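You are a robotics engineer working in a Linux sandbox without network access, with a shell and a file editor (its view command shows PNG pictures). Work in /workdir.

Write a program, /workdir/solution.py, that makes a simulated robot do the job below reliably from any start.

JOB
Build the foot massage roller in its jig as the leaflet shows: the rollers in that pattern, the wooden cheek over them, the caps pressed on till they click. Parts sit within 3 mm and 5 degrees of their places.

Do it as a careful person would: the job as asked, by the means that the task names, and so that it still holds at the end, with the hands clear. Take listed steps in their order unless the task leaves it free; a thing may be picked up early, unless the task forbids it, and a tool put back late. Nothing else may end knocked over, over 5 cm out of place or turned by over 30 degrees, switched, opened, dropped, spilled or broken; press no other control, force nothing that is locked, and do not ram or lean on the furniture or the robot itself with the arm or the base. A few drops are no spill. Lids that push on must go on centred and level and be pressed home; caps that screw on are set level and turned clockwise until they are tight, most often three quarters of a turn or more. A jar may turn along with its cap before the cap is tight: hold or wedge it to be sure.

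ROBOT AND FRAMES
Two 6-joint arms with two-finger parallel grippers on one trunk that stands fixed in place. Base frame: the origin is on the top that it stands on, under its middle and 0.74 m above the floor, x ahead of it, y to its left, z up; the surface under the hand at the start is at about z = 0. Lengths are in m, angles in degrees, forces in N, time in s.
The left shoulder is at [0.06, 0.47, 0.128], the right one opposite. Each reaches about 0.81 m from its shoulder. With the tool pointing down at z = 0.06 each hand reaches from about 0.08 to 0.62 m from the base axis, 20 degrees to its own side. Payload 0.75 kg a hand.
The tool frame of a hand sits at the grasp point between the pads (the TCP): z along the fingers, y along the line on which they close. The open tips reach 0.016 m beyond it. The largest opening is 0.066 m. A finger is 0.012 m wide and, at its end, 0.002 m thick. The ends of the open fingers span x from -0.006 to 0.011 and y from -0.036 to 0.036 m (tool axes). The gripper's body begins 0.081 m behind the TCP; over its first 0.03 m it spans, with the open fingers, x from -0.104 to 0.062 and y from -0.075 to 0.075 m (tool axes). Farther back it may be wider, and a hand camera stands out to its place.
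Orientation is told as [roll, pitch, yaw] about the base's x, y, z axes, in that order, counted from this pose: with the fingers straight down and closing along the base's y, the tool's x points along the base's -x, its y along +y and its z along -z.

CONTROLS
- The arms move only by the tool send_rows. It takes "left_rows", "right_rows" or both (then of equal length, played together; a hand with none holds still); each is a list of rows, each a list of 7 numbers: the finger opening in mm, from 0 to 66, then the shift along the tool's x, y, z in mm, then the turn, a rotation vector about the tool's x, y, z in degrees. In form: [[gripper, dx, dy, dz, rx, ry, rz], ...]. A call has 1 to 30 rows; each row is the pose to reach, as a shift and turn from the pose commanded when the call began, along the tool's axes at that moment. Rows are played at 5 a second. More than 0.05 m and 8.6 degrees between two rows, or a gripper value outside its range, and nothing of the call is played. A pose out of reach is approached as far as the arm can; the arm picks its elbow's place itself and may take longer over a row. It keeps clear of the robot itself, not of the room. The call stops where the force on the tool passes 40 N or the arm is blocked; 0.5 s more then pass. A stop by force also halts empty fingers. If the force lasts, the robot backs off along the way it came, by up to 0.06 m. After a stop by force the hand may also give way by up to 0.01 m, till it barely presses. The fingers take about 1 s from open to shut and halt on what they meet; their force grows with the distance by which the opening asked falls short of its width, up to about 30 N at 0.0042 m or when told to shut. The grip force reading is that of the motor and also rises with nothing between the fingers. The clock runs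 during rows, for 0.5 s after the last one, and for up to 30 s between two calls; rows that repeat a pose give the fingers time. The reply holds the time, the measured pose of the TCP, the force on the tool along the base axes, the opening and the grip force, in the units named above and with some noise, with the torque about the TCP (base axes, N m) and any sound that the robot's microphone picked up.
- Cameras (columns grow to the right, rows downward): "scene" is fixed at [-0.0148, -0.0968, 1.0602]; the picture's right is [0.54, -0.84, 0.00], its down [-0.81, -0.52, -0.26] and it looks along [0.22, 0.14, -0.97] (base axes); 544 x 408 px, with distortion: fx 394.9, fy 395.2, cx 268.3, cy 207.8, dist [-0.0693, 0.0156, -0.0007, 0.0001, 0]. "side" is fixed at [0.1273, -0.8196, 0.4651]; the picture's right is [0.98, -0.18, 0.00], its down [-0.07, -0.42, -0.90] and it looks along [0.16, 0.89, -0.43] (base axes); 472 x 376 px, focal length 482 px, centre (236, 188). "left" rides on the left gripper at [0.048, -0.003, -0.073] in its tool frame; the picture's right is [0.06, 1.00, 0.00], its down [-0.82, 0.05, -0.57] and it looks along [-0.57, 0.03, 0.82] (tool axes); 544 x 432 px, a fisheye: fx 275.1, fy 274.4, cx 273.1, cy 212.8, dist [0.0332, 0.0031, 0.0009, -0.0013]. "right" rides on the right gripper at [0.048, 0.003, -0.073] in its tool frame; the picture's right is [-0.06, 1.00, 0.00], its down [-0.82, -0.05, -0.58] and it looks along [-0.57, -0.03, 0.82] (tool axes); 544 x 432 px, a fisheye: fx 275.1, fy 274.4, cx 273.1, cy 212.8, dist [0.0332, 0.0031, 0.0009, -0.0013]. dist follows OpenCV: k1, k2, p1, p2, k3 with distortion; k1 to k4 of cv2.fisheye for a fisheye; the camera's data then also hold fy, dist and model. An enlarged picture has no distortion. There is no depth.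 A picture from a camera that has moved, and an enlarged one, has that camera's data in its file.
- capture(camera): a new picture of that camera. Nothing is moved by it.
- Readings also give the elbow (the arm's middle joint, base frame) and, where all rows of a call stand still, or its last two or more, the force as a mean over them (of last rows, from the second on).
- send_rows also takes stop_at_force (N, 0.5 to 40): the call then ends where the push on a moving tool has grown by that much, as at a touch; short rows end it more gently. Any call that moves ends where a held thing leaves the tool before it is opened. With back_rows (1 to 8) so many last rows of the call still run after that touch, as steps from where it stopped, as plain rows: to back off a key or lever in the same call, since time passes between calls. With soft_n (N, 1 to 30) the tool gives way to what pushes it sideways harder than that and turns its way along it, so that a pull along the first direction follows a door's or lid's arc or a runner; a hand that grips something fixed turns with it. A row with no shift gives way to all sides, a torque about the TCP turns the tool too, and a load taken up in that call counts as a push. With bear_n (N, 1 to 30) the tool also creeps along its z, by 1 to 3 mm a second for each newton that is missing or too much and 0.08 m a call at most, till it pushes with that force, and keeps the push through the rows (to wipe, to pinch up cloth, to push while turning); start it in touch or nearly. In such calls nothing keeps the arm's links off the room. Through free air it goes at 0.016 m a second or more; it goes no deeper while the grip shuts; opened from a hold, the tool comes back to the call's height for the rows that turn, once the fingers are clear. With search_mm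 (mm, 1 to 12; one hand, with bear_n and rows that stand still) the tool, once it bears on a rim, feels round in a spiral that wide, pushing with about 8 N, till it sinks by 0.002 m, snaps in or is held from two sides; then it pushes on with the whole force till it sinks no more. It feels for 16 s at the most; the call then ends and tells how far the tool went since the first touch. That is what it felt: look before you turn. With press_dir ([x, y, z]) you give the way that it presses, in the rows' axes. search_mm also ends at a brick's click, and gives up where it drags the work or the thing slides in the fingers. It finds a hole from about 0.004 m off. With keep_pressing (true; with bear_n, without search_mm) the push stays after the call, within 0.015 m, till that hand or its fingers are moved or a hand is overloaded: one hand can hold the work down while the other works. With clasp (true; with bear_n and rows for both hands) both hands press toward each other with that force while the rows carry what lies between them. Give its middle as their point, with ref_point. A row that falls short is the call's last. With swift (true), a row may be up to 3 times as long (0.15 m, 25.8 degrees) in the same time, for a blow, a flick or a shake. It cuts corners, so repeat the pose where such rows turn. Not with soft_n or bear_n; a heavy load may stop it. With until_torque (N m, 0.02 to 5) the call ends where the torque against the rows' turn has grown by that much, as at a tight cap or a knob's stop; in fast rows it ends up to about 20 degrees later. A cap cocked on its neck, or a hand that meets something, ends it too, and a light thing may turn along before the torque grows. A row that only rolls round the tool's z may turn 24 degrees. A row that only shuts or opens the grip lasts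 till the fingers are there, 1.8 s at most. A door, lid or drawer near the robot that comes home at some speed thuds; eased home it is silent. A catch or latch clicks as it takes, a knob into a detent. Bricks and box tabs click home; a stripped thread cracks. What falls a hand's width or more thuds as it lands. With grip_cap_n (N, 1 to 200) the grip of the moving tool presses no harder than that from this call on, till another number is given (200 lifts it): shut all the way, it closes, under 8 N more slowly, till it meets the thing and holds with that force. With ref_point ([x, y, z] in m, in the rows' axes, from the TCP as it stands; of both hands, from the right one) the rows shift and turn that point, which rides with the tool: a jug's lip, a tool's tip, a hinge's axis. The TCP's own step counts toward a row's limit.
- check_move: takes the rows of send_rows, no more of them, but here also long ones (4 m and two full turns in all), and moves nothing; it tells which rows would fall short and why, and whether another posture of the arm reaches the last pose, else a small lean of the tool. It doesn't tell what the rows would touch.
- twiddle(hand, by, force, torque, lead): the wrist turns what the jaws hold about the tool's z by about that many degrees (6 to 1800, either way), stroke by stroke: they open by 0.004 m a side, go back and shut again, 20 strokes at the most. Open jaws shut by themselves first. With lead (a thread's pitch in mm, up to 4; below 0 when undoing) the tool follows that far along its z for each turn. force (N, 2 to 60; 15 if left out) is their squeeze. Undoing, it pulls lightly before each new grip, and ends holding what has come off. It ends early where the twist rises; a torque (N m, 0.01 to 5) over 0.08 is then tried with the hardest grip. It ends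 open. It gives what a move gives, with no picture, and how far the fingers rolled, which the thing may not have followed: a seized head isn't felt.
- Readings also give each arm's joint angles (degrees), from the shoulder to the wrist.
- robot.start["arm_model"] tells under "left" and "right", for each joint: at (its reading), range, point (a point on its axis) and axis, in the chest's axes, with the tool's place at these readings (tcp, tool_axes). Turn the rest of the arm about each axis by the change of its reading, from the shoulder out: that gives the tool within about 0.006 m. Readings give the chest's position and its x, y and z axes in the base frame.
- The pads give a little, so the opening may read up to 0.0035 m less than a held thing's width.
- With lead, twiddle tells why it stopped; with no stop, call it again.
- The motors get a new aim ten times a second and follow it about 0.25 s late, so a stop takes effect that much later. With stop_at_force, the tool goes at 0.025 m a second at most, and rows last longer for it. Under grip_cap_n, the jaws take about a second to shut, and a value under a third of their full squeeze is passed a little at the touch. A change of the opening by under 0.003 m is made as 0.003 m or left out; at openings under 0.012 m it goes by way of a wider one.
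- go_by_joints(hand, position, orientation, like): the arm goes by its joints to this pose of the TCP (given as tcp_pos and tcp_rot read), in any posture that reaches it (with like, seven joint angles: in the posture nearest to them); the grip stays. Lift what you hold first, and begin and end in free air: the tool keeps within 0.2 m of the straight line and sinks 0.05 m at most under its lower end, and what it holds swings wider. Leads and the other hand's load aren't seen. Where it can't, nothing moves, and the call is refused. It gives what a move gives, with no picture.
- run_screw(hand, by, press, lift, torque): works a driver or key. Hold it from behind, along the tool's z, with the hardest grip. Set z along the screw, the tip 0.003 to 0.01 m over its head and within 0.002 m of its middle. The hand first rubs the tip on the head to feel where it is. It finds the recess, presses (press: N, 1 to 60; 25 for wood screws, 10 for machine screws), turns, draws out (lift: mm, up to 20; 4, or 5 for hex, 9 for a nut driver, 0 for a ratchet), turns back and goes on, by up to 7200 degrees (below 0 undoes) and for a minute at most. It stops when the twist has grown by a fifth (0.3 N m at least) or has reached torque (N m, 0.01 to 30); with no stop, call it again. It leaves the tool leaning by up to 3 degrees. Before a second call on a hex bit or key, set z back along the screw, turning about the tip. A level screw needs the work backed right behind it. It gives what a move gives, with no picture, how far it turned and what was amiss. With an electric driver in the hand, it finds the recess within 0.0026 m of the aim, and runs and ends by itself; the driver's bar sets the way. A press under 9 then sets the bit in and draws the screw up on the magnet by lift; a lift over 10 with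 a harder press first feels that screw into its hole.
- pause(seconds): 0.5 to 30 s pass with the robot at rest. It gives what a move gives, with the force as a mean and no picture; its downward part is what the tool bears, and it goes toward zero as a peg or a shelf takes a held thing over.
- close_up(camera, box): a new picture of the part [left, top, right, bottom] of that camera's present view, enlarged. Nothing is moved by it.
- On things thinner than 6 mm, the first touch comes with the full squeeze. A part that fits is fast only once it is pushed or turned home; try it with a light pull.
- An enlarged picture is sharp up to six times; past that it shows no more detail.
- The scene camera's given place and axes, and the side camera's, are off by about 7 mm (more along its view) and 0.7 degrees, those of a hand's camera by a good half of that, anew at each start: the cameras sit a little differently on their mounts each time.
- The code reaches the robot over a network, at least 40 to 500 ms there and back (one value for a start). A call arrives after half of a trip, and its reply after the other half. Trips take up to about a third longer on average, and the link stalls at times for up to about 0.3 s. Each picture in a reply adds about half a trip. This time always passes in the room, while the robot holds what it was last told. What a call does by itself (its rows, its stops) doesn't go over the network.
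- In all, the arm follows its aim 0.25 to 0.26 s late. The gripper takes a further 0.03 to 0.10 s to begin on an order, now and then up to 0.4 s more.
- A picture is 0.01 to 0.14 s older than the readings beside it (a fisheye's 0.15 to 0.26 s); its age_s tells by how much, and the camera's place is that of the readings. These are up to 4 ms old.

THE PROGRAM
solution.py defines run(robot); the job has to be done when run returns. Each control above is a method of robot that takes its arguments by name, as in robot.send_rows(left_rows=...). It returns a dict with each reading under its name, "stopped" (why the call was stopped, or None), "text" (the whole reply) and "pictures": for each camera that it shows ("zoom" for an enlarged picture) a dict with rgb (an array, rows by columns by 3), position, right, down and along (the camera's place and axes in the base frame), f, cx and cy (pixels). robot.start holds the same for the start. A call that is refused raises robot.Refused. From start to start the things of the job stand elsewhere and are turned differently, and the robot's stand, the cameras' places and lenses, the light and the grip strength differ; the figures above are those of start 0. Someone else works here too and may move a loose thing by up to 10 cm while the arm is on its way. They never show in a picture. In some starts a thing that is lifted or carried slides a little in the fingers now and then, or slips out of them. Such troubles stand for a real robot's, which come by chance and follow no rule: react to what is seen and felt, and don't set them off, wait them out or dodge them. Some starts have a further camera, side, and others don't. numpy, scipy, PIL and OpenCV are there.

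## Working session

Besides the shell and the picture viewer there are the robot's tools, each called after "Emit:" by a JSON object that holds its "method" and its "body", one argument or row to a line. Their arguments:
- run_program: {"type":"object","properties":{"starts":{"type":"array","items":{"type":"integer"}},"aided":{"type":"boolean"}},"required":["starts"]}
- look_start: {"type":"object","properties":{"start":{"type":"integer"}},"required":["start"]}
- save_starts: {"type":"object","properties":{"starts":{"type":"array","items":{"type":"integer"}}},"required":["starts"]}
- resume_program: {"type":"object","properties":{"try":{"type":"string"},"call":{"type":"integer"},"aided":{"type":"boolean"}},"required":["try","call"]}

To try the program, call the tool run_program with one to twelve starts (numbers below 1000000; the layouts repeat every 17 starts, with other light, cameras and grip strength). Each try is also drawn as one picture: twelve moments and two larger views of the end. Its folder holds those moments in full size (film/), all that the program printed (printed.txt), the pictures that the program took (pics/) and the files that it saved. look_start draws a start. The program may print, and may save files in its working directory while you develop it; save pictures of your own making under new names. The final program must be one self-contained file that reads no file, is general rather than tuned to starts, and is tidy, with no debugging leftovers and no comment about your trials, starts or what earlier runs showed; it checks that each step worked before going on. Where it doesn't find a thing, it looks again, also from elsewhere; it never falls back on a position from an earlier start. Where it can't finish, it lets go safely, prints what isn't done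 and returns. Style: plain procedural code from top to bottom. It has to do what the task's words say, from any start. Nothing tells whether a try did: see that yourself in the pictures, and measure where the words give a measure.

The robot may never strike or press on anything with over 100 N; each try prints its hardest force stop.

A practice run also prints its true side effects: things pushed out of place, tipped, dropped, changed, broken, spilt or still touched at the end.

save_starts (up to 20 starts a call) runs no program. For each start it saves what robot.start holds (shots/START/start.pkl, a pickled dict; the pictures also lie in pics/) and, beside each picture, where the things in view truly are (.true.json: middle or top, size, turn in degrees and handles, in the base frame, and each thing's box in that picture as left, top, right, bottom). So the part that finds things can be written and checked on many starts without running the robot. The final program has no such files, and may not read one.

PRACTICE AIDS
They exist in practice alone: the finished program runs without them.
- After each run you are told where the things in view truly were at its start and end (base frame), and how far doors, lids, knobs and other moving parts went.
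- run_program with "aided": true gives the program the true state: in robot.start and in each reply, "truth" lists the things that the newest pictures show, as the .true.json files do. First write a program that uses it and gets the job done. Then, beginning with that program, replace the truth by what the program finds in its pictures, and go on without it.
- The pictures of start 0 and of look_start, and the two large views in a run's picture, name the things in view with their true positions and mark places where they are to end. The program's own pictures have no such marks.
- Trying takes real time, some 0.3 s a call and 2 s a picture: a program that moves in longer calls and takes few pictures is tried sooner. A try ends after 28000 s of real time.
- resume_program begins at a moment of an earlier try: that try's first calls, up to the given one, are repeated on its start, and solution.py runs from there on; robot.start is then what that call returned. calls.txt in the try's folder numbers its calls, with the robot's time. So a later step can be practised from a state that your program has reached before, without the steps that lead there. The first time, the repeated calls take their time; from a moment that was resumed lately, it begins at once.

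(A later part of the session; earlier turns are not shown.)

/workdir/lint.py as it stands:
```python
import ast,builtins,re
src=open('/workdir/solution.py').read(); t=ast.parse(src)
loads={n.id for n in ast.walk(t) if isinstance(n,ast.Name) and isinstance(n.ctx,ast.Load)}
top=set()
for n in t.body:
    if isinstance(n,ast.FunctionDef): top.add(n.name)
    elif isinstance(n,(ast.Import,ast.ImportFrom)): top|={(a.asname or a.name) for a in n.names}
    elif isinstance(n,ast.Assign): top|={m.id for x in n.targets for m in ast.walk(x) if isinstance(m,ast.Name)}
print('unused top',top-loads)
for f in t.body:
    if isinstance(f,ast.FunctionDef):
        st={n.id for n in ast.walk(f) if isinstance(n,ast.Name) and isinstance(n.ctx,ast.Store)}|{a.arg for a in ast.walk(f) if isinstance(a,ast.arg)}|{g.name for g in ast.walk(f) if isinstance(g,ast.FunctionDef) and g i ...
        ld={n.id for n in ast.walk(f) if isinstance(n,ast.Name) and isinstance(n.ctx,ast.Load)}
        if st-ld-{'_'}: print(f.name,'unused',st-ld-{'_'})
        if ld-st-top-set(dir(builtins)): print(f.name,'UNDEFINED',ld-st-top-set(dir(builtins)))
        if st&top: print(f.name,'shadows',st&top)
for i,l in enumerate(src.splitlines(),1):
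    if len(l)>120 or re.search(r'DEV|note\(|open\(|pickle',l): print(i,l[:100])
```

View /tmp/sheet_68033.png

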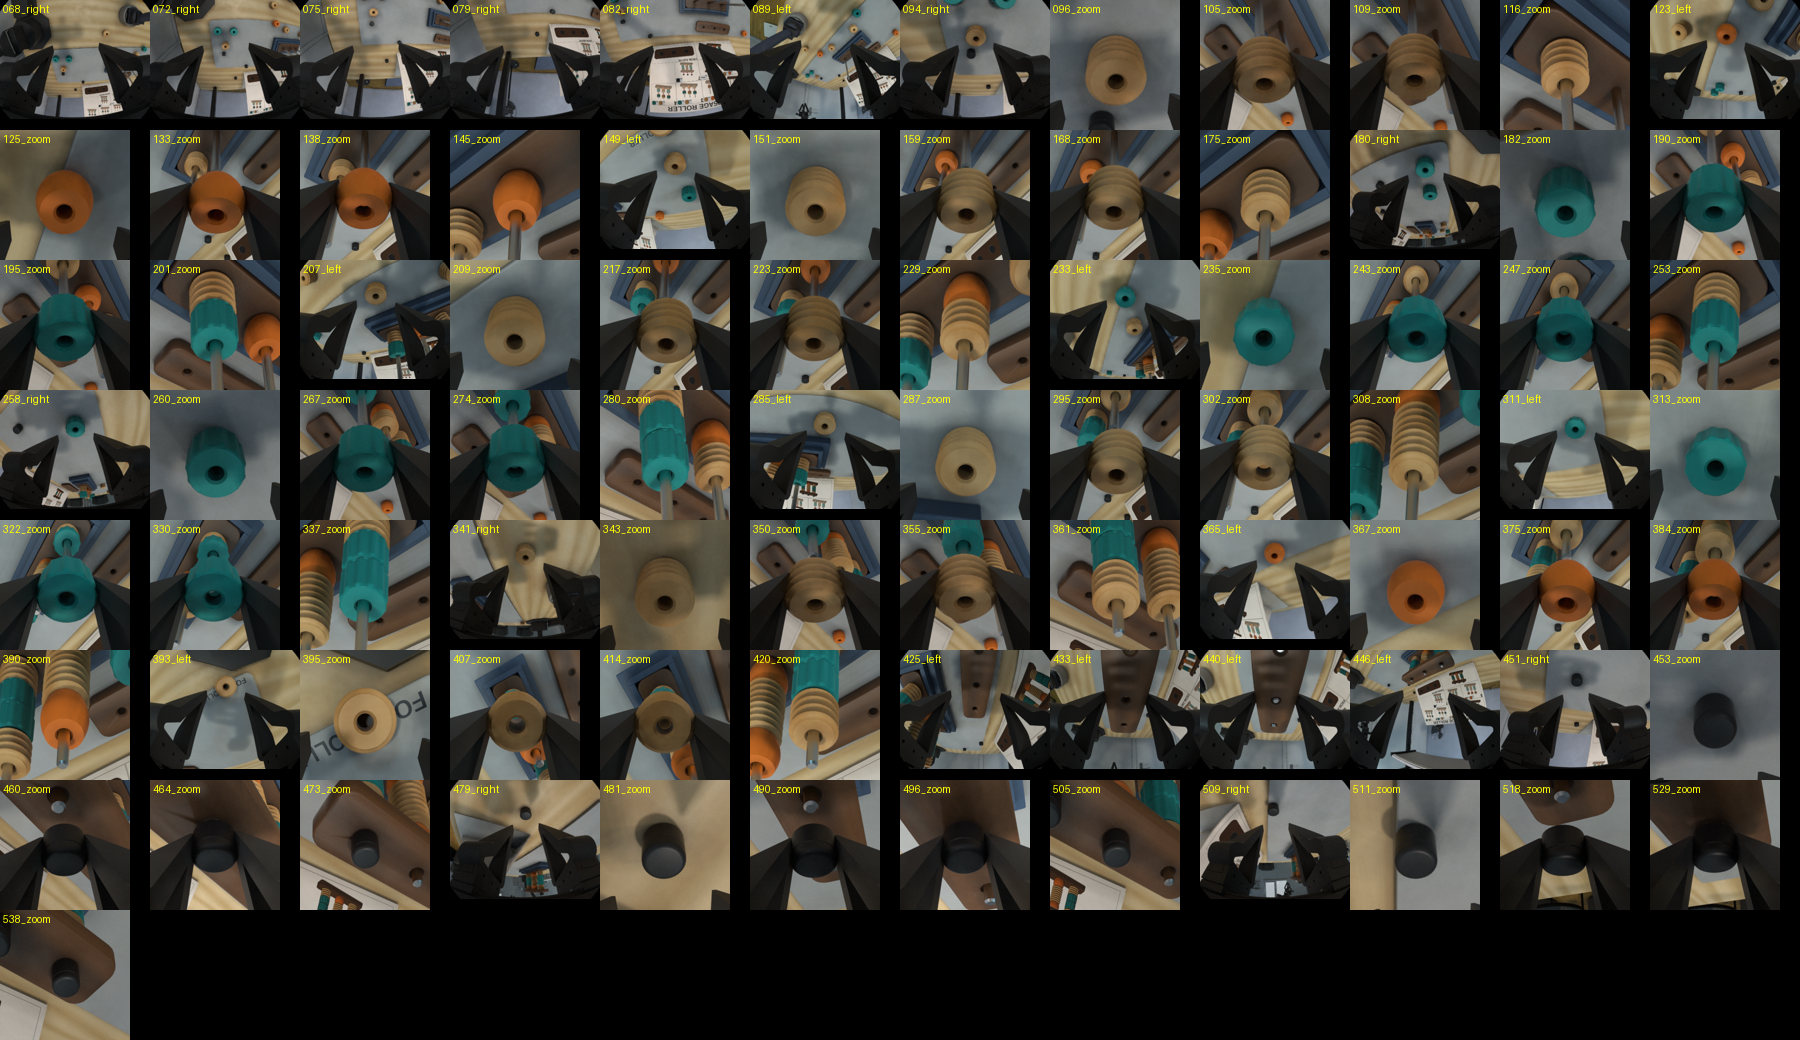

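View /tmp/sheet_51028.png

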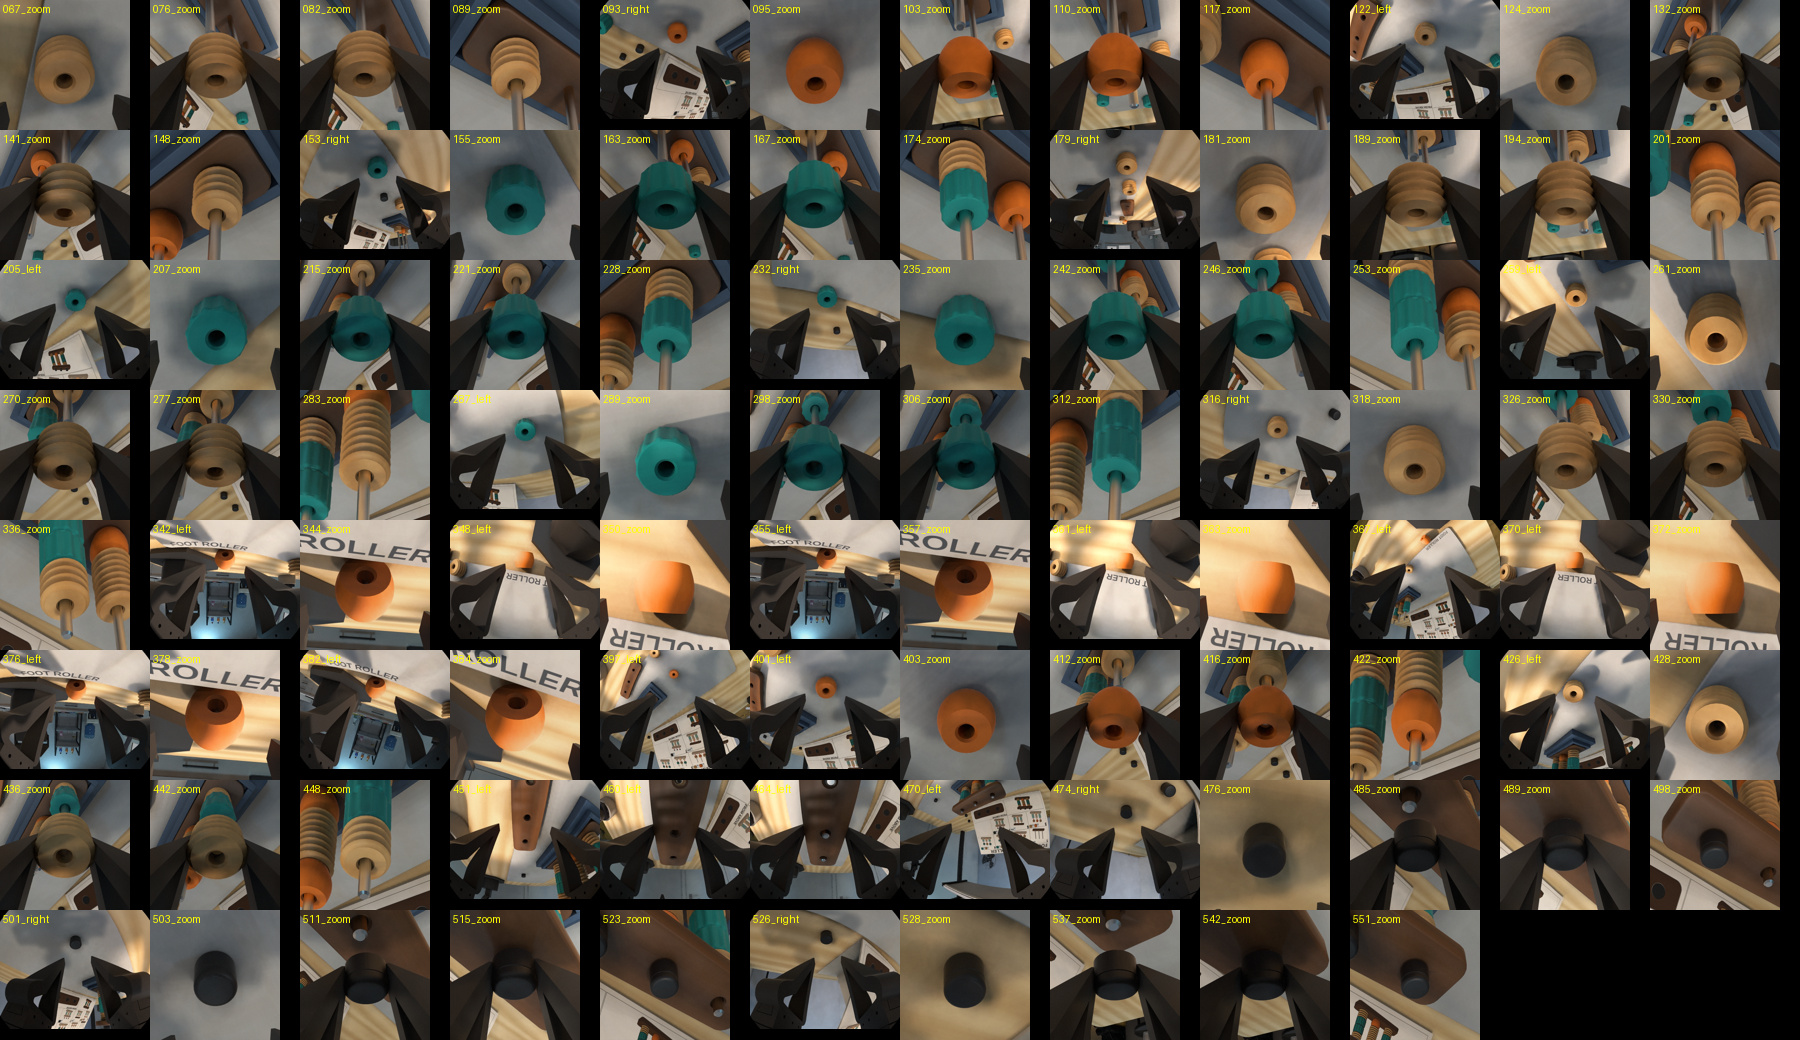

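View /tmp/sheet_51021.png

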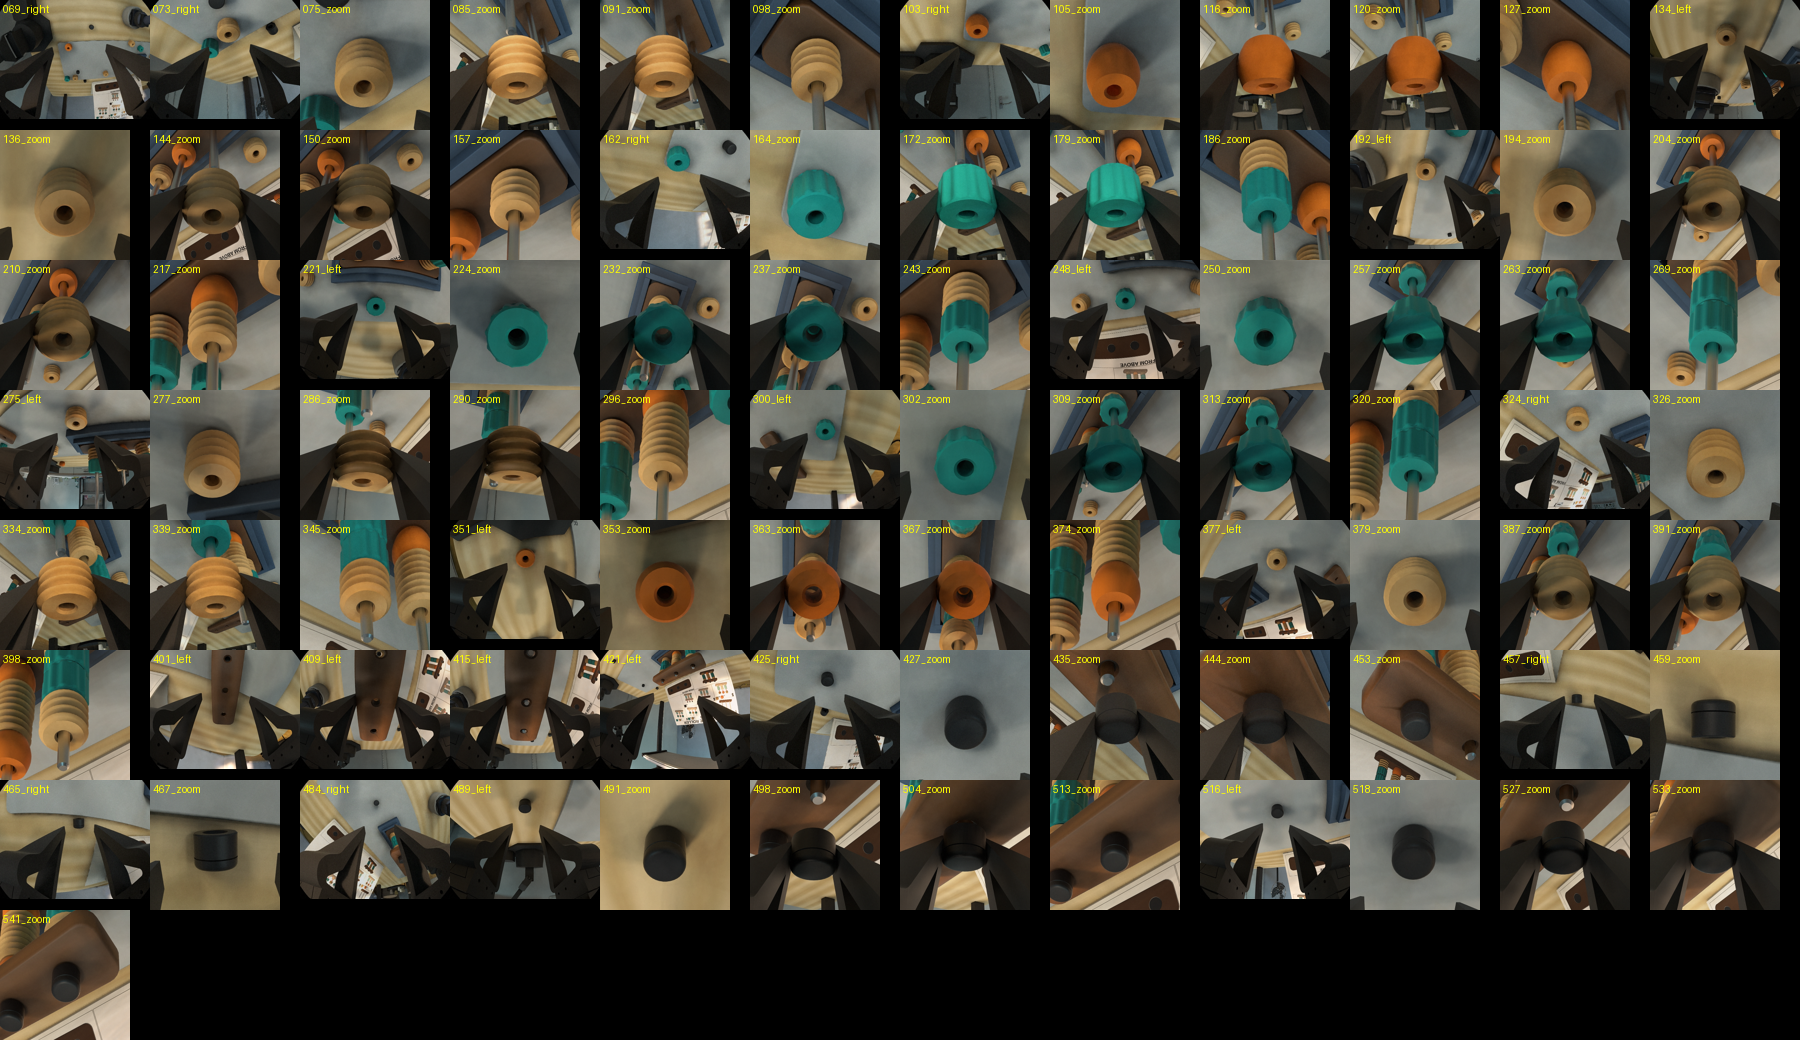

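View /tmp/sheet_68020.png

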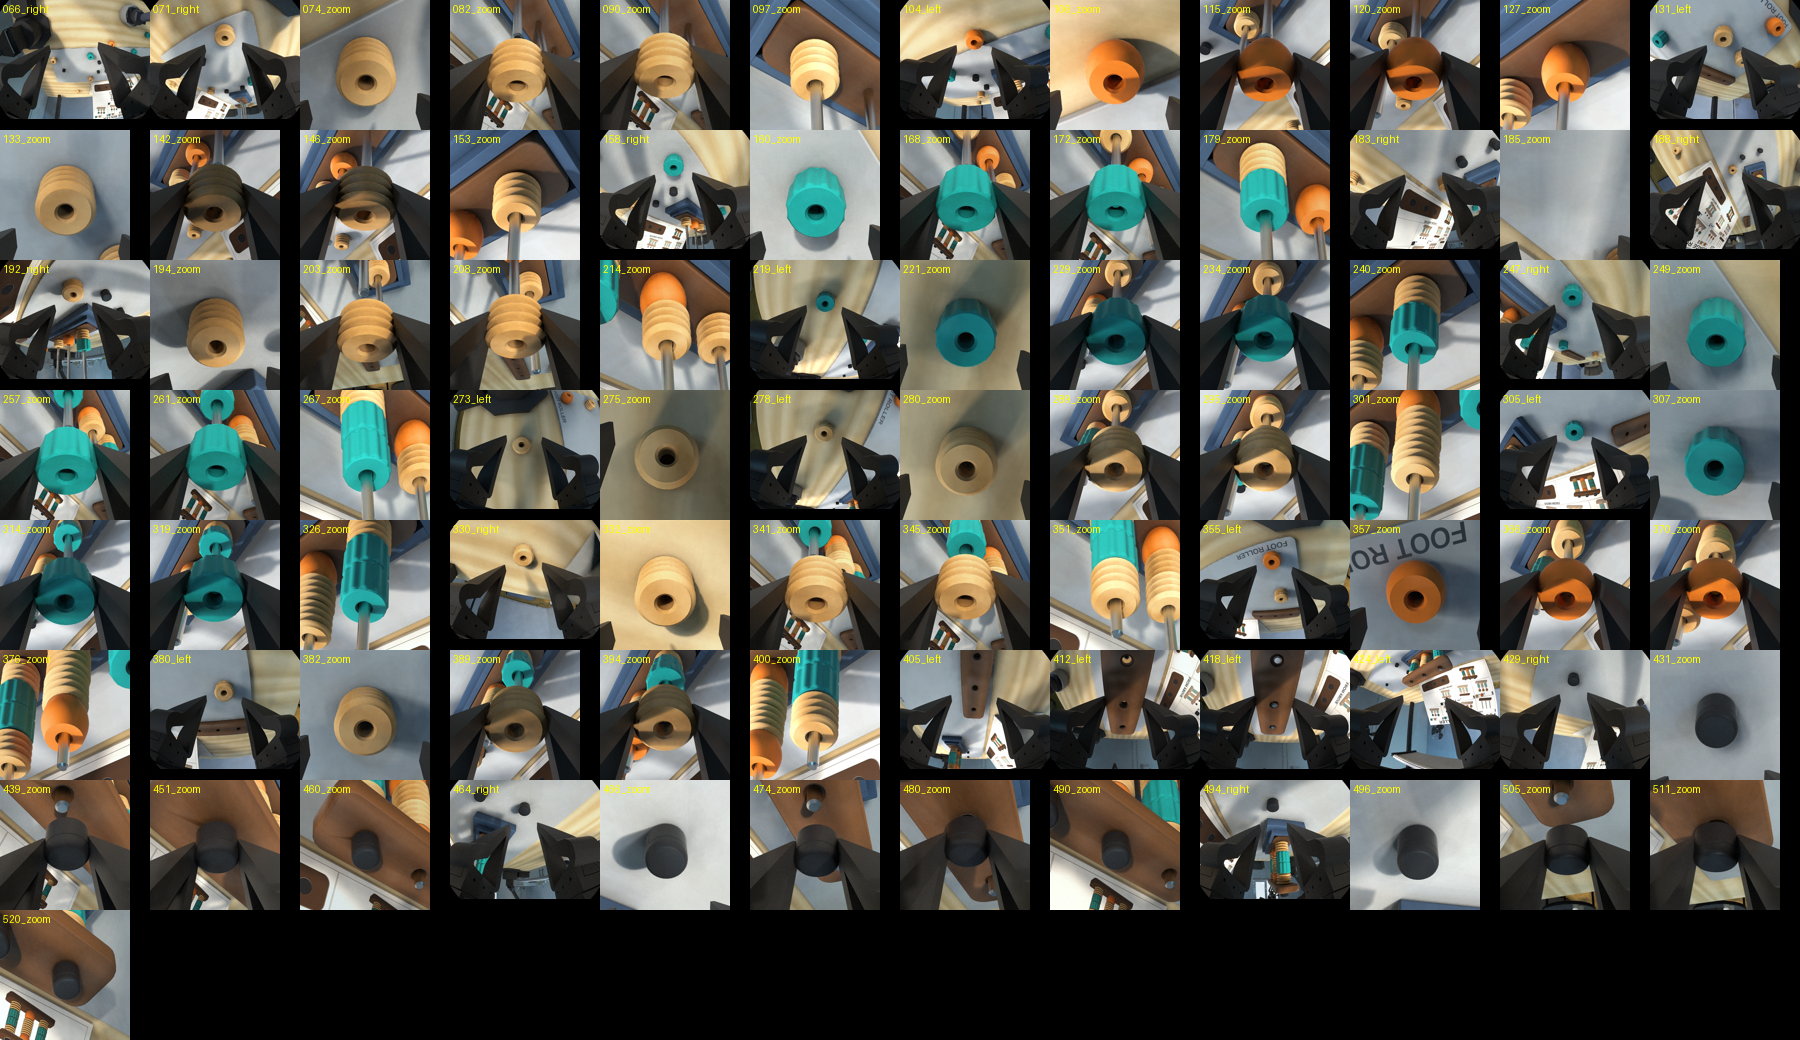

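```bash
cd /workdir && md5sum solution.py final_017.py && python3 -m py_compile solution.py && python3 lint.py; grep -nE "open\(|pickle|truth|imread|np\.load" solution.py; sed -n 1,25p solution.py
```

```text
942b346b2bad25a25570cdbeff06f6f5  solution.py
942b346b2bad25a25570cdbeff06f6f5  final_017.py
unused top {'run'}
"""Builds the foot massage roller in its jig: twelve rollers, the top cheek, three caps.

Both hands first look at the jig from several sides, which gives its place and the errors of their own joints.
Each part is then found by its hue and outline, measured from close by and again in the hand, threaded onto its
rod and checked there in a picture; a cap is pressed till its click is heard.

Lengths are in metres and angles in radians unless a name or a comment says otherwise.
A pose is a 4 x 4 matrix. A part's frame has its origin in the middle and z along the bore.
"""
from functools import lru_cache
from itertools import islice
from types import SimpleNamespace

import cv2
import numpy as np
from scipy.optimize import least_squares
from scipy.spatial import ConvexHull
from scipy.spatial.transform import Rotation

MM = 0.001
DEG = np.pi / 180
EX, EY, EZ = np.eye(3)
TOOL_DOWN = np.diag([-1.0, 1.0, -1.0])

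# The leaflet's pattern, layer by layer from below, for each of the rods.
```

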